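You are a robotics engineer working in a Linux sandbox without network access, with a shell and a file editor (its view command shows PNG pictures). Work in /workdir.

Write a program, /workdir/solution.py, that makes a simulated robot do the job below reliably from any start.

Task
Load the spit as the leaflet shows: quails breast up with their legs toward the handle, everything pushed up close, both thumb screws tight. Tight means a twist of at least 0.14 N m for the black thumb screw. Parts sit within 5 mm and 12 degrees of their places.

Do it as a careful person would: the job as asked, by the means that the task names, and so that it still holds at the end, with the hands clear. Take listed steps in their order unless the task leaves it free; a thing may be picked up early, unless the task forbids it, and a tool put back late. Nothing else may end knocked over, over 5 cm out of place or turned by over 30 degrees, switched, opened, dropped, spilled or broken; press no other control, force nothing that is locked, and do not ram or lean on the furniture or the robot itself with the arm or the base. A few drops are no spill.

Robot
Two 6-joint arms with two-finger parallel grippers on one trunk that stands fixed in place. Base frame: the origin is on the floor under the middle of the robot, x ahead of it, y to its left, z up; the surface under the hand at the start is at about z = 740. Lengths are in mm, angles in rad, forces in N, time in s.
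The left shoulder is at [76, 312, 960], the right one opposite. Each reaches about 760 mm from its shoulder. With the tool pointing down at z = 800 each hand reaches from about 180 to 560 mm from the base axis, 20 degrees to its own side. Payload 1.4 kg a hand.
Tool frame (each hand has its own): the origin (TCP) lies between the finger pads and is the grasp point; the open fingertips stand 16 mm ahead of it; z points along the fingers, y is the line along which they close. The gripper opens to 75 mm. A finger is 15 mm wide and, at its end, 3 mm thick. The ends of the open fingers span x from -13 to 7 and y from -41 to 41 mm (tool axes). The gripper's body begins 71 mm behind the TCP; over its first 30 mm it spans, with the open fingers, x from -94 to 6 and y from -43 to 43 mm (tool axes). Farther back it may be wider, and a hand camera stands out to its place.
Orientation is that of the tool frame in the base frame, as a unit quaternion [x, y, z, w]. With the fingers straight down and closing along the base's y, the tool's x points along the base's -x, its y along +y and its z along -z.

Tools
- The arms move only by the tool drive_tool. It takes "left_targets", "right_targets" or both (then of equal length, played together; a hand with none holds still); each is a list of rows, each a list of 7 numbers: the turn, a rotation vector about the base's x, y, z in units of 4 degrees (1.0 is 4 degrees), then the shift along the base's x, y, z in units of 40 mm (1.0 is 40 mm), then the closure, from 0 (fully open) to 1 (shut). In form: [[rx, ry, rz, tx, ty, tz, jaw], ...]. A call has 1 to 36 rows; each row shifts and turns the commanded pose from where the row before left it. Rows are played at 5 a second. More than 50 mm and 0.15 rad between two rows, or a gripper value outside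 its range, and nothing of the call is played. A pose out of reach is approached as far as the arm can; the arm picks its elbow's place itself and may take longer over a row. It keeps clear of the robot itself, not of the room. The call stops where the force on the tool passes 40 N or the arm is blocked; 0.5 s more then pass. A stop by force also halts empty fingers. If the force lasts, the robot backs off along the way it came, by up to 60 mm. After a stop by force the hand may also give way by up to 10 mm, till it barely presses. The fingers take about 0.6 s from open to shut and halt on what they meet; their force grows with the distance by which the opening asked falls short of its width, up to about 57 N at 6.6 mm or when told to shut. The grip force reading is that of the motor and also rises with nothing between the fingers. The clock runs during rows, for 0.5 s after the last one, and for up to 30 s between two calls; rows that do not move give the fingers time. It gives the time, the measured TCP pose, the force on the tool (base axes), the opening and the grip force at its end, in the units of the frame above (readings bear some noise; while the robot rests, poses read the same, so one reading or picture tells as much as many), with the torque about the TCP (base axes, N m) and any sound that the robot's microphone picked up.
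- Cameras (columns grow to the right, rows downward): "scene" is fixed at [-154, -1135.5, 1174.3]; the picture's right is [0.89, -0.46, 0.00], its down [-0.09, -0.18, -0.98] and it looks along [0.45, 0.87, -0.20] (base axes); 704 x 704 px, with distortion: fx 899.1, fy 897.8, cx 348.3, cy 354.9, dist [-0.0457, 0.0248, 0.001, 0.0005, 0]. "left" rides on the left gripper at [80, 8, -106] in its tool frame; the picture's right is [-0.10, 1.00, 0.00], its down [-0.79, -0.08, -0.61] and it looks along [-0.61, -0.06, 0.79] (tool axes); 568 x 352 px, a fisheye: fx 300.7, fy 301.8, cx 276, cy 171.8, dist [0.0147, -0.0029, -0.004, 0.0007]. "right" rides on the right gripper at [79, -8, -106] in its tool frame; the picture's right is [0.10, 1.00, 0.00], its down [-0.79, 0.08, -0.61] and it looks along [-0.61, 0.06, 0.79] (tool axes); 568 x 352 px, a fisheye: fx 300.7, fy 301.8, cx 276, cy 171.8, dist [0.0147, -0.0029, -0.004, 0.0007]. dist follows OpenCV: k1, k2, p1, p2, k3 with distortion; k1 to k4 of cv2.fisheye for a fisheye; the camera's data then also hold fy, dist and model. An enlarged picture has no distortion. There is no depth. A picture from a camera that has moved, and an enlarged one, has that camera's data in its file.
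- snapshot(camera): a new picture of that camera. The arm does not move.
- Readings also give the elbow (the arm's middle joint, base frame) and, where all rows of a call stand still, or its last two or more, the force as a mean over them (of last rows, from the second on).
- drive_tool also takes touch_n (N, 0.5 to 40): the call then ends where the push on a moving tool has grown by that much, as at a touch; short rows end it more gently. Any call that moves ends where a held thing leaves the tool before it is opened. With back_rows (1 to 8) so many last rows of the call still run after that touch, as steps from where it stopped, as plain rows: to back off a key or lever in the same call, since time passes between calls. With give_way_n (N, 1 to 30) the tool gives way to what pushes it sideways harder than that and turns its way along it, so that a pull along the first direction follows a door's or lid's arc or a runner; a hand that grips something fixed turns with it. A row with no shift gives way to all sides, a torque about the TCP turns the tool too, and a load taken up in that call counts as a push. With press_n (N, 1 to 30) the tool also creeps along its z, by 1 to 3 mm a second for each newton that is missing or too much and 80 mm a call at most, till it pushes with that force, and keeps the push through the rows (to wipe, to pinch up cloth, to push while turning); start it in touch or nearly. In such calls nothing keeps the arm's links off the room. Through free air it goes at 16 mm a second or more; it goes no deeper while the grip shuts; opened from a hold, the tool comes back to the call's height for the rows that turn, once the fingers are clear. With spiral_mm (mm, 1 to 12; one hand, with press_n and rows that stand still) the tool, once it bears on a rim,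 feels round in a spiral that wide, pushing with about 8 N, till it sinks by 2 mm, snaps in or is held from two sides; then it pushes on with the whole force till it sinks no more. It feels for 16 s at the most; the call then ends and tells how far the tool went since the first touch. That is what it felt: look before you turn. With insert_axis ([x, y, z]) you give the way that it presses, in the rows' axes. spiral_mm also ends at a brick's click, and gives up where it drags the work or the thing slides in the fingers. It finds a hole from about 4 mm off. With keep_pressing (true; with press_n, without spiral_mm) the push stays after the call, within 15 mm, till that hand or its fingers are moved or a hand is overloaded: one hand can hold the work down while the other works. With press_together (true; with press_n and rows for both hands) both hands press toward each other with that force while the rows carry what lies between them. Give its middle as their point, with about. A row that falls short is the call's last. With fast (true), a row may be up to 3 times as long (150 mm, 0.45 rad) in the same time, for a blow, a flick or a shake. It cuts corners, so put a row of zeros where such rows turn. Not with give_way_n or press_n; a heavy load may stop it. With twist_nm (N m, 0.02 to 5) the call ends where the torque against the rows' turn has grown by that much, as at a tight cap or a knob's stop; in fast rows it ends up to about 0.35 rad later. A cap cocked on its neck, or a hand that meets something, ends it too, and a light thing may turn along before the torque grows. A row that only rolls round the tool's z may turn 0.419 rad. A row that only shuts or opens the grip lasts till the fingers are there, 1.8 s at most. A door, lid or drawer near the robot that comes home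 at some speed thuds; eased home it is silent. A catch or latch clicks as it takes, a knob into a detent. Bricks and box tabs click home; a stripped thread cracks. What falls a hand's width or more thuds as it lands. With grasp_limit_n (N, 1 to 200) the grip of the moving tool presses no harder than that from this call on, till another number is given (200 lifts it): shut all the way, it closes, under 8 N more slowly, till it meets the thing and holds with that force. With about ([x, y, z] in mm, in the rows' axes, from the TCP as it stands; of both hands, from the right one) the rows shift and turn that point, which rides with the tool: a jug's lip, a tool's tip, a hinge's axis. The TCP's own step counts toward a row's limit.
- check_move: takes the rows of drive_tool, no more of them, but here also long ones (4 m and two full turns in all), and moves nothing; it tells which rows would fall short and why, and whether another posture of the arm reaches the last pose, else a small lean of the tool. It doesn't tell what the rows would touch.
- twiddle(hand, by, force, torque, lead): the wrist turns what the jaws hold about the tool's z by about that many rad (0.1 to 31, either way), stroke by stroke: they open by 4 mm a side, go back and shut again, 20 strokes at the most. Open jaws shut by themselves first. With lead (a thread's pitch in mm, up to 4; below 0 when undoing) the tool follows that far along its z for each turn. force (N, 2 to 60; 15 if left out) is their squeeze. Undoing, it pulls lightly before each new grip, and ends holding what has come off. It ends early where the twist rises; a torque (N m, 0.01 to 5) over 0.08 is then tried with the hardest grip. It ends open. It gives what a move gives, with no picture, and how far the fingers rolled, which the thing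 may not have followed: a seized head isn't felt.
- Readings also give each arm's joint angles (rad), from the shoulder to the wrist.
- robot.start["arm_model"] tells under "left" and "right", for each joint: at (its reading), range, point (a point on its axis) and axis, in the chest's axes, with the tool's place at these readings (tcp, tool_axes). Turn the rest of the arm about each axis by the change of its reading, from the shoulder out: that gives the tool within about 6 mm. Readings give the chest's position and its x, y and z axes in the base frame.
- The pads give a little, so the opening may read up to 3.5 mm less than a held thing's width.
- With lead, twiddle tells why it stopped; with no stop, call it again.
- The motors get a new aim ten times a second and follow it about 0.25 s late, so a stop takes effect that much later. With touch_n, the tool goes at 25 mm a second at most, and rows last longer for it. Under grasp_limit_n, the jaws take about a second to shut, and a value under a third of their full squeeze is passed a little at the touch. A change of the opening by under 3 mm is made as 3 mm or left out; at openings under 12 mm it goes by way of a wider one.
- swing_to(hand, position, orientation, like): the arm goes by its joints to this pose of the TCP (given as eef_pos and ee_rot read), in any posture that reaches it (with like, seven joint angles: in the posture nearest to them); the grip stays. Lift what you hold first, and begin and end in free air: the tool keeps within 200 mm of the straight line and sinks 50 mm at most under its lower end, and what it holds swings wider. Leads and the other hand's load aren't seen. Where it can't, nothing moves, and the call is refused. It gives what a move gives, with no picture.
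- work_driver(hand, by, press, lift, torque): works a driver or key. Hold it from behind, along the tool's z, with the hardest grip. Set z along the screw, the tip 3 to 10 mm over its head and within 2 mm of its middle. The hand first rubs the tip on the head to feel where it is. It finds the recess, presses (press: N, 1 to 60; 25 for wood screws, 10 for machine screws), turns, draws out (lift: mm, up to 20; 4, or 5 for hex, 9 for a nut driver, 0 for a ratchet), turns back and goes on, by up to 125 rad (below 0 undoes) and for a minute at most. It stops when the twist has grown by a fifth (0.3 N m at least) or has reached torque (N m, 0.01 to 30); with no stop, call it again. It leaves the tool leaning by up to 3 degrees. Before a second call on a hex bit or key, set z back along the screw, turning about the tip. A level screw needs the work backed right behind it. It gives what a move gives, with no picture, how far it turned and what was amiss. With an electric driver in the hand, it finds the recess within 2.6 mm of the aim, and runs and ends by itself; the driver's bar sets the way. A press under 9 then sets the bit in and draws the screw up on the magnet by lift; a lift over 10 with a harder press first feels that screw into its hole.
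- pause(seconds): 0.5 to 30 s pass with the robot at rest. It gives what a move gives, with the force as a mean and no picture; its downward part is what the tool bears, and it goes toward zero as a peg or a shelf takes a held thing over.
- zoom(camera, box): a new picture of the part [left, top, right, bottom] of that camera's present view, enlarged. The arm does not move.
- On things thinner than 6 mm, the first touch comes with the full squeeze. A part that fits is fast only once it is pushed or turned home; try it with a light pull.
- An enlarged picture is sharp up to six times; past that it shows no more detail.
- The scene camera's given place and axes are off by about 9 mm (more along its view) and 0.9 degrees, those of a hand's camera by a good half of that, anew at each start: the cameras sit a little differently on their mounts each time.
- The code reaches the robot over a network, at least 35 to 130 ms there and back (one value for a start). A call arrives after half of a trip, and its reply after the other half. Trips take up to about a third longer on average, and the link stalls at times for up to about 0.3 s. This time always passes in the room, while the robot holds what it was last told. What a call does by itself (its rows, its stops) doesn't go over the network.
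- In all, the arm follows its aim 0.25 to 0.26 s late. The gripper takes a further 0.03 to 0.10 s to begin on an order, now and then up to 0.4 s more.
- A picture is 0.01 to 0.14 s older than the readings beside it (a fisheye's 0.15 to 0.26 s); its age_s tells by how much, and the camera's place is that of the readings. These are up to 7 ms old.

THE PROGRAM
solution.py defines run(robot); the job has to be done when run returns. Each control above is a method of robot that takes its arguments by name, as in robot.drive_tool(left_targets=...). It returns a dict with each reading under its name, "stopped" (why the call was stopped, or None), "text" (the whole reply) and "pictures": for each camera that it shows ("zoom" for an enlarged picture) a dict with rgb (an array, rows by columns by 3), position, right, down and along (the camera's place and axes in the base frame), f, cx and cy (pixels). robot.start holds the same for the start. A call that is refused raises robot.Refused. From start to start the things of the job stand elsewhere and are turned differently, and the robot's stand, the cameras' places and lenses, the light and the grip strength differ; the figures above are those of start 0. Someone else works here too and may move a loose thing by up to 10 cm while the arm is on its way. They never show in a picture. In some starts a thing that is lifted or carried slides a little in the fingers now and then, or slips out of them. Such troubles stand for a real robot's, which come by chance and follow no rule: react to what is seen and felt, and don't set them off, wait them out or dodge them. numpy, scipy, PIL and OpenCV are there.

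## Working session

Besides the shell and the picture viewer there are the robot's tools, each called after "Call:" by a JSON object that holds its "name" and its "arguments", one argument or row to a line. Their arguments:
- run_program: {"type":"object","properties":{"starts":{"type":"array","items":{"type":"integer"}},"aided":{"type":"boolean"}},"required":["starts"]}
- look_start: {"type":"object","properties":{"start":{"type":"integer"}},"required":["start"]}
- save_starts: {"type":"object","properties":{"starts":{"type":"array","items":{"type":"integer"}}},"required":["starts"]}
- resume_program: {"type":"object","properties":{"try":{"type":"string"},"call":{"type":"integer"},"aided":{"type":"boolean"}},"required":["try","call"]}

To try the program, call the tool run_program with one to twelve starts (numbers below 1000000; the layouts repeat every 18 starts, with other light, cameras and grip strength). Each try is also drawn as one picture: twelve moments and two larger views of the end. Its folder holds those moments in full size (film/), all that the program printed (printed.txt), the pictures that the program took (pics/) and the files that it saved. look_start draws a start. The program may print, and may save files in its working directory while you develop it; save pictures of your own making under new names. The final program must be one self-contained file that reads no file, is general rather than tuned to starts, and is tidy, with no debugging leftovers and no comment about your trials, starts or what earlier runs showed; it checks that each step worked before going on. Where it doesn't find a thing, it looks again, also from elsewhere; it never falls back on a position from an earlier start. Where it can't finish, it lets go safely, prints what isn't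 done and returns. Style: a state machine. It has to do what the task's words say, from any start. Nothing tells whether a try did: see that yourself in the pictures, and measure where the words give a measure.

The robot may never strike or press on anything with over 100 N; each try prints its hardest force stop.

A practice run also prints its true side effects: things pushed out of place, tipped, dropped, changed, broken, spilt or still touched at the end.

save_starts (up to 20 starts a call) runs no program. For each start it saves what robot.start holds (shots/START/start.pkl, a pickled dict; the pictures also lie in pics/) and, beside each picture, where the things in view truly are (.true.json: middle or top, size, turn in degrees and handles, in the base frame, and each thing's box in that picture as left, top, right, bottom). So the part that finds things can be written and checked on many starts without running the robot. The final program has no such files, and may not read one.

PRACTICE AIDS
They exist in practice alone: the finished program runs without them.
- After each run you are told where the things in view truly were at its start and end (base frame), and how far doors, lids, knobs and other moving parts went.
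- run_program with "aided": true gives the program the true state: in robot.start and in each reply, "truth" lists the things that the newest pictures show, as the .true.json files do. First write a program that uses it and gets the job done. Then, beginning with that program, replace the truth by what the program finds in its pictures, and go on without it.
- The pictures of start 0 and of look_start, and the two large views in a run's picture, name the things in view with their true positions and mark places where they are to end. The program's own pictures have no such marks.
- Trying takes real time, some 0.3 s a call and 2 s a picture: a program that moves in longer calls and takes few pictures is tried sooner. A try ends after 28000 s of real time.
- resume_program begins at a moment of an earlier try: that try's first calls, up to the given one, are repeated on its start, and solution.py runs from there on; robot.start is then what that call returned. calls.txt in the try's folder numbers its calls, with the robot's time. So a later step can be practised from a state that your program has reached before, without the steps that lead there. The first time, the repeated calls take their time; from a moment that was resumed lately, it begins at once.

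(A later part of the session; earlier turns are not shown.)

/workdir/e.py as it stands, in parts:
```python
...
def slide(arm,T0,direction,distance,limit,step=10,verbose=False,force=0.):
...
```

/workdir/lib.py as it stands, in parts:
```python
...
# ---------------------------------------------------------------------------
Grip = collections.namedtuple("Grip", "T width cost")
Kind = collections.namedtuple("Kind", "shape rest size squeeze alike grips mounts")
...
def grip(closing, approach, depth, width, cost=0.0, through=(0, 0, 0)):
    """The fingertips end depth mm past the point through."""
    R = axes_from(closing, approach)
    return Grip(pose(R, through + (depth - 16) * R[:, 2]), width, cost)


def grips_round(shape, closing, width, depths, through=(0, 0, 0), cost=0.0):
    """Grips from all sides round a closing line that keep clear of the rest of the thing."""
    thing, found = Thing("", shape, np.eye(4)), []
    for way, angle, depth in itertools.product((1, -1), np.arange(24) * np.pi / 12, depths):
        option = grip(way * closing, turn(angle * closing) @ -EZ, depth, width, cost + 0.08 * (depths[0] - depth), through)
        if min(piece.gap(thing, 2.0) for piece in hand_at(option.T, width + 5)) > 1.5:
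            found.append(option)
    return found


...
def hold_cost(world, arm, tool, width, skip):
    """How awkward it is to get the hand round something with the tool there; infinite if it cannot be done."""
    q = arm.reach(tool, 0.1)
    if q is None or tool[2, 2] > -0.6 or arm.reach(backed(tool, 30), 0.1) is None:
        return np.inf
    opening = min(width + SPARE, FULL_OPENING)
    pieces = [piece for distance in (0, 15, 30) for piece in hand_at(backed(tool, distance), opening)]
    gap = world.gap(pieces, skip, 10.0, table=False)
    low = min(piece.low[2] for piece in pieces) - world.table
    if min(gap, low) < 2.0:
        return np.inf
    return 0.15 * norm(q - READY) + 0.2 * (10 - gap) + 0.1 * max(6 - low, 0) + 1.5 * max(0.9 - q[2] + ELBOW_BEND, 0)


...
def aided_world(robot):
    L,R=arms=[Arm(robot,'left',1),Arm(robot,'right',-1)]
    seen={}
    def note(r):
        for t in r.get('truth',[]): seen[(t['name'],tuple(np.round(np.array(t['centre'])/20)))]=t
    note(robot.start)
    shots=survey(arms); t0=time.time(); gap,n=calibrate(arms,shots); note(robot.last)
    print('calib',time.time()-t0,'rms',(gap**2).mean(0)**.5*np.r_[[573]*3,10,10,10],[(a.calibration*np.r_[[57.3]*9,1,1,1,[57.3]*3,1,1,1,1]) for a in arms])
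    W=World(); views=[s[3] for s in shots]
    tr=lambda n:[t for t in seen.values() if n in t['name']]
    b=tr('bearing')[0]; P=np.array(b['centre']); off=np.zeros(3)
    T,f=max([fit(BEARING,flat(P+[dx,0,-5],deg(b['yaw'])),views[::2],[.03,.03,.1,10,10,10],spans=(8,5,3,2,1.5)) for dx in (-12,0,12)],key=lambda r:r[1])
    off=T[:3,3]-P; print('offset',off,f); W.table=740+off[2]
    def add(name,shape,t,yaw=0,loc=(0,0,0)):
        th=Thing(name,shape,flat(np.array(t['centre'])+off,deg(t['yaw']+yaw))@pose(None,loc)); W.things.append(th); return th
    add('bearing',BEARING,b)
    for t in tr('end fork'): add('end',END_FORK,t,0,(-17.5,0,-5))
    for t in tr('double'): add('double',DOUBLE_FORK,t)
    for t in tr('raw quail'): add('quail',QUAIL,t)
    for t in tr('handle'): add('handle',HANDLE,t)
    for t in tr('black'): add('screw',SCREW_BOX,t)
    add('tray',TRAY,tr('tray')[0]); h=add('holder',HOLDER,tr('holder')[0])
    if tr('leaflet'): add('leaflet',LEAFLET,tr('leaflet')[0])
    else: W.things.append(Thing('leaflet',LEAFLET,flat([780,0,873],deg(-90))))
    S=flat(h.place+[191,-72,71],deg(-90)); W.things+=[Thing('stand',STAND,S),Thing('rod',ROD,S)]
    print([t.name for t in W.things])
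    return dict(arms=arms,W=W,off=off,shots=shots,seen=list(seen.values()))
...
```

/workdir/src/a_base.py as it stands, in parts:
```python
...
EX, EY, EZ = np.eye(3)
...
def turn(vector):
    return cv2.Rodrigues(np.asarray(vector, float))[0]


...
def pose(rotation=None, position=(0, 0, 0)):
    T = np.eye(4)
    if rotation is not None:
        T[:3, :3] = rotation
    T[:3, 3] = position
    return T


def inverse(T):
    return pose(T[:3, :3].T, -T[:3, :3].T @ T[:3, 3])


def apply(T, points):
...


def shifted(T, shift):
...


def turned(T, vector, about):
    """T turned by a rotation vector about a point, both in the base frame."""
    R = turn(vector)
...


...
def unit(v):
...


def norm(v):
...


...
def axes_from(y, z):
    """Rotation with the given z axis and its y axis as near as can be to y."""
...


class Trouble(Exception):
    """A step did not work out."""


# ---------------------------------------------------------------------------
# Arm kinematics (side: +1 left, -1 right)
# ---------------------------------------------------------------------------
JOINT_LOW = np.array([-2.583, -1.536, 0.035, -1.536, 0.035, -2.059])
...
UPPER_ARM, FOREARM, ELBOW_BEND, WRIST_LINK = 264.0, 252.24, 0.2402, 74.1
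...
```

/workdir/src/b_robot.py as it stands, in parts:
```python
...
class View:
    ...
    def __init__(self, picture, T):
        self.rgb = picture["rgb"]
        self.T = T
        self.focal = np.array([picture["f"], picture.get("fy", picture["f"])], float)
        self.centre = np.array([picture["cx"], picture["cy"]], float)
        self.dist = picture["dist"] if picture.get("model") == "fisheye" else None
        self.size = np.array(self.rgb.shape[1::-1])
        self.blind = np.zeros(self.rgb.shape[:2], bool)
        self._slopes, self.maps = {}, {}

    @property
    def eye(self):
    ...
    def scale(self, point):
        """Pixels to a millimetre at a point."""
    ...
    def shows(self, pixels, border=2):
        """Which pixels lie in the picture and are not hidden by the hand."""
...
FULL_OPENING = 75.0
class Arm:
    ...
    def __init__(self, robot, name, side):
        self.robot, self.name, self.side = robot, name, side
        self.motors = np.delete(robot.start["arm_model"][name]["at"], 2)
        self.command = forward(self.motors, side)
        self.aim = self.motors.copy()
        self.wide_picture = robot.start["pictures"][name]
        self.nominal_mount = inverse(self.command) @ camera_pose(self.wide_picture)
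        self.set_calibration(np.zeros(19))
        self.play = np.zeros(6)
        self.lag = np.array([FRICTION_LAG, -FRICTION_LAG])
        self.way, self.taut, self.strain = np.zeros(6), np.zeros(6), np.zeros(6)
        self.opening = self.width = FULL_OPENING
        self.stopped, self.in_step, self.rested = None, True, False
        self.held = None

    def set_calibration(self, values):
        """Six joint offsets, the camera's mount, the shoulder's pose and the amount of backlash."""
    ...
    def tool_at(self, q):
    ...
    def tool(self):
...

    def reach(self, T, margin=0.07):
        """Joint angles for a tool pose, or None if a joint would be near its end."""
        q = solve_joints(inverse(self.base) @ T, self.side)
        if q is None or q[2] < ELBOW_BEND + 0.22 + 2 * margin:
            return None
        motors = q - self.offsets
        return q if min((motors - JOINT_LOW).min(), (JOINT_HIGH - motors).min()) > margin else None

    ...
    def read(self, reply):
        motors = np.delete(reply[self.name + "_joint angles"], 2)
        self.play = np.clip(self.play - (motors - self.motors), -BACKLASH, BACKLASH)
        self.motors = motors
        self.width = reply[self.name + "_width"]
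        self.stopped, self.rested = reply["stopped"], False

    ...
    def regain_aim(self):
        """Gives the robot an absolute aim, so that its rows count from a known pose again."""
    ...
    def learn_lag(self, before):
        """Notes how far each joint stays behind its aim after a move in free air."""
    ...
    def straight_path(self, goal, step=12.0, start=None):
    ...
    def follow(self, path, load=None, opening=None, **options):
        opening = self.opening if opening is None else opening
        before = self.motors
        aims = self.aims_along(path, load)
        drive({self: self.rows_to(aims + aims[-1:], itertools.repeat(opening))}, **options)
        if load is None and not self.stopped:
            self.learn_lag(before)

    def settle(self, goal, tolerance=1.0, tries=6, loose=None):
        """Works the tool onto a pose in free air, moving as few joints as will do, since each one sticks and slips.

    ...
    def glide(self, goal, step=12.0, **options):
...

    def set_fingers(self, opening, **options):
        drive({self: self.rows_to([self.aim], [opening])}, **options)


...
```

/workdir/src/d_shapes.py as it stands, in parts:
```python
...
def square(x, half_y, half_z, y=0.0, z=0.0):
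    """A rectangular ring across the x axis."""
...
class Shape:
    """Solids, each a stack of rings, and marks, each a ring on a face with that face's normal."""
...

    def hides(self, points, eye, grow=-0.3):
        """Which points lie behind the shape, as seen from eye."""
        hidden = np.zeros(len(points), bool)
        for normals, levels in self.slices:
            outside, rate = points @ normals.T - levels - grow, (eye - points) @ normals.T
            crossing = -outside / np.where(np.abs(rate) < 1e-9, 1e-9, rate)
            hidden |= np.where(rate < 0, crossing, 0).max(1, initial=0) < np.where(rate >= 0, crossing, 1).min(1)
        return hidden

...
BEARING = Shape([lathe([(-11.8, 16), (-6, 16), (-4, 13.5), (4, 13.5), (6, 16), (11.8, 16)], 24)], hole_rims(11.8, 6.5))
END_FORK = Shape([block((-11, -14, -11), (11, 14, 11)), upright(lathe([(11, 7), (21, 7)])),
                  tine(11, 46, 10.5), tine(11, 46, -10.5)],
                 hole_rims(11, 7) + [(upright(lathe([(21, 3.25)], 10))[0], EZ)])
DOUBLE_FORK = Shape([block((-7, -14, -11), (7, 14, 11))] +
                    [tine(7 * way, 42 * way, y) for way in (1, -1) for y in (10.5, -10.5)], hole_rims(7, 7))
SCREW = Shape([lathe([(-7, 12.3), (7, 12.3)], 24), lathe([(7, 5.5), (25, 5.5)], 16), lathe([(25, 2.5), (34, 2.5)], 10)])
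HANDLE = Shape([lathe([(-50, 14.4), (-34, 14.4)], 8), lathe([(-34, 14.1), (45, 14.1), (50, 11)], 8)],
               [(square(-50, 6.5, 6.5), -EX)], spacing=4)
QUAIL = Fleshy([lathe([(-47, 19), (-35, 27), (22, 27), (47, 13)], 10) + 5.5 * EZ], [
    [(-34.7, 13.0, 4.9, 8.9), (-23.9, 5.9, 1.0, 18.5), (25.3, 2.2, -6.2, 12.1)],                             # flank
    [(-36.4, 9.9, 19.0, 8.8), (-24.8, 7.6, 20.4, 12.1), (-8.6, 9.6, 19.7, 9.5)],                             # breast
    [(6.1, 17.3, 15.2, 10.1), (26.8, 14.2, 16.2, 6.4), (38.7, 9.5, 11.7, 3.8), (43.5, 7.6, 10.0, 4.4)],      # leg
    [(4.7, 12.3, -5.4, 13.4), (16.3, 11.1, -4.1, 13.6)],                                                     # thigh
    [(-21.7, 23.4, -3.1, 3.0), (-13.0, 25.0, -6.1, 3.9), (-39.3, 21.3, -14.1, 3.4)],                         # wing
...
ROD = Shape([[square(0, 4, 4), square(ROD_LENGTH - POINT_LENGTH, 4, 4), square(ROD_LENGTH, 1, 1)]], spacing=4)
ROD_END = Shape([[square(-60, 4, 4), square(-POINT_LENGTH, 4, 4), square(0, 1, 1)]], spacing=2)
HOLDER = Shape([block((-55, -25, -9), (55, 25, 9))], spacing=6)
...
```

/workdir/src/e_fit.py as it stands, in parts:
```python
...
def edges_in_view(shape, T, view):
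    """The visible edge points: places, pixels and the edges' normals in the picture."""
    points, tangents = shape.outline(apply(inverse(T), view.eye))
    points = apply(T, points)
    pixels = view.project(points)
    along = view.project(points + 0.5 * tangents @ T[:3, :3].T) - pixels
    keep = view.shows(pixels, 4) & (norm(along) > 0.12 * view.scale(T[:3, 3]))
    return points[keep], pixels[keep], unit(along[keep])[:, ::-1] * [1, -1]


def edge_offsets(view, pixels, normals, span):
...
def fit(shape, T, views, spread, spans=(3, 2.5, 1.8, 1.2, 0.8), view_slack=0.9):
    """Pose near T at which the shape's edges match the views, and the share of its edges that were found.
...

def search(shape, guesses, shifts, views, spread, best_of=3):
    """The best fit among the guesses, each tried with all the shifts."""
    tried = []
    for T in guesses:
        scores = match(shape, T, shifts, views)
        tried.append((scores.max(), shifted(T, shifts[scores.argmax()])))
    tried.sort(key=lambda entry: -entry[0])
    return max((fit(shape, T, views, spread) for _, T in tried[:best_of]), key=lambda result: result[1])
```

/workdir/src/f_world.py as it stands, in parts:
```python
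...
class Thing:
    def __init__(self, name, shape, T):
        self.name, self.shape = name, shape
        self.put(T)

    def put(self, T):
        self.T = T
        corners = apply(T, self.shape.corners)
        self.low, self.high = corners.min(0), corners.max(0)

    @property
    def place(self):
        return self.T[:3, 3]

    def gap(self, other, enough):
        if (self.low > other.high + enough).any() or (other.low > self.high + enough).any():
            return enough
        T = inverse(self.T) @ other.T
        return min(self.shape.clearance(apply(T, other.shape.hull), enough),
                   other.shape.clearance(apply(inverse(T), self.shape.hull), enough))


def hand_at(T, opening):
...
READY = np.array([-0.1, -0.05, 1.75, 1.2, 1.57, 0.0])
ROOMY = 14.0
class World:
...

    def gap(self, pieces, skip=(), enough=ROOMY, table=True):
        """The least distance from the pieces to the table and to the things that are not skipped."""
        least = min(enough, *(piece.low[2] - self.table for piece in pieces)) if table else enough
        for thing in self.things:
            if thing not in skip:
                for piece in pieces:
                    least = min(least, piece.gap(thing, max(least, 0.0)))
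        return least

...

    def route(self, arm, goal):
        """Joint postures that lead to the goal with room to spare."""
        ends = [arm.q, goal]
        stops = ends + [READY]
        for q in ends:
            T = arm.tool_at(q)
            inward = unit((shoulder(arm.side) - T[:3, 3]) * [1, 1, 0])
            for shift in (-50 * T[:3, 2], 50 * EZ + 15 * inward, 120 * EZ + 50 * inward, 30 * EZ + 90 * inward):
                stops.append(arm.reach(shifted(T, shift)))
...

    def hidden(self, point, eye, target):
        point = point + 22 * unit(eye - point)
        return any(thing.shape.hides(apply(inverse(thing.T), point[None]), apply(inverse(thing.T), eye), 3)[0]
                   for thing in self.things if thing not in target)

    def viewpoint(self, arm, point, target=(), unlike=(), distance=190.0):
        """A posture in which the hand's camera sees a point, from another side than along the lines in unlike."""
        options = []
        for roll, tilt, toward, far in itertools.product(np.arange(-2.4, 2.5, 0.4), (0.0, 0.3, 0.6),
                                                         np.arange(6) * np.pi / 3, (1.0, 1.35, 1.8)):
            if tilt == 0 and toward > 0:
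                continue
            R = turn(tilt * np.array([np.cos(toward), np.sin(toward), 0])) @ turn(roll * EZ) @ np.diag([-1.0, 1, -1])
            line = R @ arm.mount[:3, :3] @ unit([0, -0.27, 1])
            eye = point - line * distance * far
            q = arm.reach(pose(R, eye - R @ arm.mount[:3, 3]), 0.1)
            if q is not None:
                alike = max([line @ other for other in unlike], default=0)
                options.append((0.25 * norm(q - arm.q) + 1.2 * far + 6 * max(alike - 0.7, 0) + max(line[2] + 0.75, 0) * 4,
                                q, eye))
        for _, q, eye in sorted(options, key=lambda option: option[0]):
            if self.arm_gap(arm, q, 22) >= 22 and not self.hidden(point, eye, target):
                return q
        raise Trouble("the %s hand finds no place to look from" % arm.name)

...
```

```bash
cd /workdir && python3 - <<'E'
s=open('src/a_base.py').read()
s=s.replace('''    """A step did not work out."""
''','''    """A step did not work out."""


class Slipped(Trouble):
    """The held part has left the fingers."""
''')
open('src/a_base.py','w').write(s)

s=open('src/b_robot.py').read()
s=s.replace('''        self._slopes, self.maps = {}, {}

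''','''        self.screens, self._slopes, self.maps = [], {}, {}

''')
s=s.replace('''        self.width = reply[self.name + "_width"]
''','''        self.width, self.torque = reply[self.name + "_width"], np.array(reply[self.name + "_torque"])
''')
s=s.replace('''        self.opening = self.width = FULL_OPENING
''','''        self.opening = self.width = FULL_OPENING
        self.torque = np.zeros(3)
''')
s=s.replace('''        self.held = None

    def set_cal''','''        self.held, self.grasp, self.held_width = None, None, 0.0

    def set_cal''')
s=s.replace('''    def reach(self, T, margin=0.07):''','''    @property
    def held_pose(self):
        return self.tool @ inverse(self.grasp)

    def reach(self, T, margin=0.07):''')
s=s.replace('''        if load is None and not self.stopped:
            self.learn_lag(before)
''','''        if load is None and not self.stopped:
            self.learn_lag(before)
        if self.held and self.width < 0.6 * self.held_width:
            raise Slipped("the %s has slipped out of the %s hand" % (self.held.name, self.name))
''')
s=s.replace('''    def set_fingers(self, opening, **options):''','''    def slide(self, start, direction, distance, limit, step=10.0):
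        """Moves the tool along a line from the pose start, pushing with at most limit N. Returns how far it got."""
        force, stuck = 0.0, False
        done = (self.tool[:3, 3] - start[:3, 3]) @ direction
        while done < distance - 1.2:
            ahead = min(done + (2.5 if stuck else step), distance)
            self.follow(self.straight_path(shifted(start, ahead * direction), max(5, step / 3)),
                        load=np.r_[0, 0, 0, force * direction])
            before, done = done, (self.tool[:3, 3] - start[:3, 3]) @ direction
            stuck = done - before < 0.3 * (ahead - before)
            if not self.in_step:
                self.regain_aim()
                break
            if stuck and force >= limit:
                break
            force = np.clip(force + (0.35 * limit if stuck else 0.15 * (ahead - done)), 0, limit)
        if force:
            self.follow([self.q] * 2, load=np.zeros(6))
        return done

    def withdraw(self, shift):
        """Moves the tool by as much of a shift as the arm can reach."""
        for share in np.linspace(1, 0.1, 10):
            if self.reach(shifted(self.tool, share * shift), 0.03) is not None:
                return self.glide(shifted(self.tool, share * shift), 8)

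    def set_fingers(self, opening, **options):''')
open('src/b_robot.py','w').write(s)

s=open('src/e_fit.py').read()
s=s.replace('''    keep = view.shows(pixels, 4) & (norm(along) > 0.12 * view.scale(T[:3, 3]))
''','''    keep = view.shows(pixels, 4) & (norm(along) > 0.12 * view.scale(T[:3, 3]))
    for thing in view.screens:
        keep[keep] = ~thing.hides(points[keep], view.eye)
''')
s=s.replace('''def search(shape, guesses, shifts, views, spread, best_of=3):''','''def search(shape, guesses, shifts, views, spread, best_of=3, **options):''')
s=s.replace('''fit(shape, T, views, spread) for _, T in tried''','''fit(shape, T, views, spread, **options) for _, T in tried''')
open('src/e_fit.py','w').write(s)

s=open('src/f_world.py').read()
s=s.replace('''    def gap(self, other, enough):
        if (self.low''','''    def hides(self, points, eye, grow=-0.3):
        into = inverse(self.T)
        return self.shape.hides(apply(into, points), apply(into, eye), grow)

    def gap(self, other, enough):
        if (self.low''')
a=s.index('    def gap(self, pieces'); b=s.index('    def route(')
s=s[:a]+'''    def named(self, *names):
        return [thing for thing in self.things if thing.name in names]

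    def gap(self, pieces, skip=(), enough=ROOMY):
        """The least distance from the pieces to the things that are not skipped."""
        least = enough
        for thing in self.things:
            if thing not in skip:
                for piece in pieces:
                    least = min(least, piece.gap(thing, max(least, 0.0)))
        return least

    def arm_gap(self, arm, q, enough=ROOMY):
        """The room round a hand and its load; height above the table counts for less, as things may be moved on it."""
        T = arm.tool_at(q)
        pieces = hand_at(T, arm.width)
        if arm.held:
            pieces.append(Thing(arm.held.name, arm.held.shape, T @ inverse(arm.grasp)))
        return self.gap(pieces, (arm.held,), min(enough, 0.35 * (min(piece.low[2] for piece in pieces) - self.table)))

'''+s[b:]
a=s.index('    def hidden('); b=s.index('    def viewpoint(')
s=s[:a]+'''    def hidden(self, point, eye, target):
        near = point + 22 * unit(eye - point)
        return any(thing.hides(near[None], eye, 3)[0] for thing in self.things if thing not in target)

    def screen(self, views, point, radius, target=()):
        """Tells the views which things may hide part of what lies round a point."""
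        for view in views:
            line = np.linspace(point, view.eye, 12)
            view.screens = [thing for thing in self.things if thing not in target and
                            ((line > thing.low - radius) & (line < thing.high + radius)).all(1).any()]
        return views

'''+s[b:]
s=s.replace("self.arm_gap(arm, q, 22) >= 22","self.arm_gap(arm, q, 20) >= 20")
open('src/f_world.py','w').write(s)
E
cat > src/g_parts.py <<'E'


# ---------------------------------------------------------------------------
# The parts and the ways to hold them
# ---------------------------------------------------------------------------
Grip = collections.namedtuple("Grip", "T width cost")
Kind = collections.namedtuple("Kind", "shape rest half squeeze sure alike grips mounts")
Kind.__doc__ = """rest: its height when lying; half: half its length on the rod; sure: share of edges that tells it is
there; alike: turns that leave it the same; grips: in its own frame; mounts: grips in the rod's frame."""
UNTURNED, HALF_TURN = np.eye(4), pose(turn(np.pi * EZ))
QUARTER_ROLLS = [pose(turn(k * np.pi / 2 * EX)) for k in range(4)]
SPARE = 18.0
SCREW_REACH, BOSS_TOP = 34.0, 21.0


def grip(closing, approach, depth, width, cost=0.0, through=(0, 0, 0)):
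    """The fingertips end depth mm past the point through."""
    R = axes_from(closing, approach)
    return Grip(pose(R, through + (depth - 16) * R[:, 2]), width, cost)


def grips_round(shape, closing, width, depths, through=(0, 0, 0), cost=0.0):
    """Grips from all sides round a closing line that keep clear of the rest of the thing."""
    thing, found = Thing("", shape, np.eye(4)), []
    for way, angle, depth in itertools.product((1, -1), np.arange(24) * np.pi / 12, depths):
        option = grip(way * closing, turn(angle * closing) @ -EZ, depth, width,
                      cost + 0.08 * (depths[0] - depth), through)
        if min(piece.gap(thing, 2.0) for piece in hand_at(option.T, width + 5)) > 1.5:
            found.append(option)
    return found


def corner_grips(width):
    """The fingers close along the rod, above it and on the robot's side of it, clear of the rod and the tines."""
    found = []
    for tilt in (0.3, 0.42, 0.54, 0.66, 0.76, 0.9, 1.05):
        approach = np.array([0, np.sin(tilt), -np.cos(tilt)])
        depth = max(5.2 * (np.sin(tilt) + np.cos(tilt)) + 0.5, 10.5 * np.sin(tilt) + 2.3)
        found.append(grip(-EX, approach, -depth, width, abs(tilt - 0.5), 2 * np.cross(-EX, approach)))
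    return found


def side_grips(width, depth, rolls, through):
    """The fingers close across the rod; way -1 has the camera on the stand's side."""
    return [grip(turn(roll * EX) @ EY * -way, turn(roll * EX) @ turn(lean * EY) @ -EZ, depth, width,
                 min(roll, 0.8) + abs(lean) + 0.1 * way, through)
            for way in (1, -1) for roll in rolls for lean in (0.0, 0.3, -0.3, 0.6)]


def fingertips(face):
    """Shut fingers that push on a face of a part with their tips."""
    return [option._replace(T=turned(shifted(option.T, (face + 3.2) * EX), -0.22 * option.T[:3, 0],
                                     apply(option.T, (0, 0, 16)) + (face + 3.2) * EX), width=-SPARE)
            for option in corner_grips(0)]


def knob_grip(tilt):
    """In the screw's frame: the fingers hold the knob and lean by tilt from the screw's axis."""
    return grip(-EY, np.cos(tilt) * EX - np.sin(tilt) * EZ, 5, 24.5, 0.5 * tilt)


def standing(knob, azimuth):
    """Pose of an upright screw whose knob grips point toward the azimuth."""
    back = -np.array([np.cos(azimuth), np.sin(azimuth), 0.0])
    return pose(np.c_[-EZ, np.cross(back, -EZ), back], knob)


@functools.cache
def kind_of(name):
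    if name == "bearing":
        return Kind(BEARING, 15.0, 12, 30, 0.45, [a @ b for a in QUARTER_ROLLS for b in (UNTURNED, HALF_TURN)],
                    grips_round(BEARING, EX, 24, (4, -2)), corner_grips(24))
    if name == "end fork":
        return Kind(END_FORK, 11.0, 11, 40, 0.45, [UNTURNED],
                    grips_round(END_FORK, EY, 28, (5, 0)) + grips_round(END_FORK, EX, 22, (-2, -7)), corner_grips(22))
    if name == "double fork":
        return Kind(DOUBLE_FORK, 11.0, 7, 40, 0.45, [a @ b for a in QUARTER_ROLLS[::2] for b in (UNTURNED, HALF_TURN)],
                    grips_round(DOUBLE_FORK, EY, 28, (5, 0)) + grips_round(DOUBLE_FORK, EX, 14, (-2, -7)),
                    corner_grips(14))
    if name == "handle":
        return Kind(HANDLE, 13.3, 50, 50, 0.35, QUARTER_ROLLS,
                    [option._replace(T=roll @ option.T) for roll in QUARTER_ROLLS for x in (0, -22, 22, -40, 40)
                     for option in grips_round(HANDLE, EY, 27, (7,), (x, 0, 0), abs(x) / 50)],
                    side_grips(27, 7, (0.0, np.pi / 2), (8, 0, 0)))
    if name == "quail":
        return Kind(QUAIL, 21.5, 47, 16, 0.38, [UNTURNED], grips_round(QUAIL, EY, 56, (11,), (-6, 0, 4)),
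                    side_grips(56, 13, (0.0, 0.2, 0.35), (-4, 0, 4)) + side_grips(56, 13, (0.55, 0.7, 0.85), (4, 0, 4)))
    return Kind(SCREW, 12.3, 0, 40, 0.45, [pose(turn(k * np.pi / 6 * EX)) for k in range(12)],
                [option._replace(T=pose(turn(k * np.pi / 6 * EX)) @ option.T) for k in range(6)
                 for option in grips_round(SCREW, EY, 24.5, (5,))],
                [knob_grip(tilt) for tilt in (0.3, 0.55, 0.8, 0.95, 1.1)])


def view_size(thing):
    return 45 + (thing.shape.high - thing.shape.low).max()


def backed(T, distance):
    return shifted(T, -distance * T[:3, 2])


def hold_cost(world, arm, tool, width, skip):
    """How awkward it is to get the hand round something with the tool there; infinite if it cannot be done."""
    q = arm.reach(tool, 0.1)
    if q is None or tool[2, 2] > -0.4 or arm.reach(backed(tool, 30), 0.1) is None:
        return np.inf
    opening = min(width + SPARE, FULL_OPENING)
    pieces = [piece for distance in (0, 15, 30) for piece in hand_at(backed(tool, distance), opening)]
    low = min(piece.low[2] for piece in pieces) - world.table
    gap = world.gap(pieces, skip, 10.0) if low > 2.0 else low
    if gap < 2.0:
        return np.inf
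    return 0.15 * norm(q - READY) + 0.2 * (10 - gap) + 0.1 * max(6 - low, 0) + 1.5 * max(0.9 - q[2] + ELBOW_BEND, 0)


Mount = collections.namedtuple("Mount", "arm grip flip")
Mount.__doc__ = """A grip in the part's frame with which an arm can put it on the spit, turned by flip."""


def best_mount(world, thing, T, mounts):
    """The cheapest of the mounts by which the thing can be taken at T, after its cost."""
    options = [(mount.grip.cost + hold_cost(world, mount.arm, T @ mount.grip.T, mount.grip.width, (thing,)), mount)
               for mount in mounts]
    return min(options, key=lambda option: option[0], default=(np.inf, None))


def plan_transfer(world, later, arms, thing, mounts):
    """An arm, a grip and a free place on the table at which the thing can be taken by one of the mounts.

    later is the world as it will be by then."""
    kind = kind_of(thing.name)
    takes = sorted(((option.cost + hold_cost(world, arm, thing.T @ option.T, option.width, (thing,)), k, arm, option)
                    for arm in arms for k, option in enumerate(kind.grips)), key=lambda take: take[:2])
    takes = [take for take in takes if np.isfinite(take[0])][:24]
    handy = (380, 150 * np.mean([mount.arm.side for mount in mounts]))
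    spots = sorted(itertools.product(range(260, 561, 35), range(-480, 481, 35)),
                   key=lambda spot: norm(np.subtract(spot, handy)))
    best = (np.inf,)
    for count, (x, y) in enumerate(spots if takes else ()):
        if best[0] < 2.0 + 0.03 * count:
            break
        for yaw in np.arange(12) * np.pi / 6:
            T = pose(turn(yaw * EZ), (x, y, world.table + kind.rest))
            if later.gap([Thing("", kind.shape, T)], (thing,), 20.0) < 20:
                continue
            cost = best_mount(later, thing, T, mounts)[0]
            for take_cost, _, arm, option in takes:
                for alike in kind.alike if cost + take_cost < best[0] else ():
                    total = cost + take_cost + hold_cost(world, arm, T @ alike @ option.T, option.width, (thing,))
                    best = min(best, (total, arm, option, T @ alike), key=lambda entry: entry[0])
    if not np.isfinite(best[0]):
        raise Trouble("there is no way to take the %s" % thing.name)
    return best[1:]
E
python3 - <<'E'
s=open('/workdir/src/d_shapes.py').read()
s=s.replace('''ROD_END = ''','''ROD_PIECE = Shape([[square(-300, 4, 4), square(300, 4, 4)]], spacing=3)
ROD_END = ''')
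open('/workdir/src/d_shapes.py','w').write(s)
E
```

```text
(no output)
```

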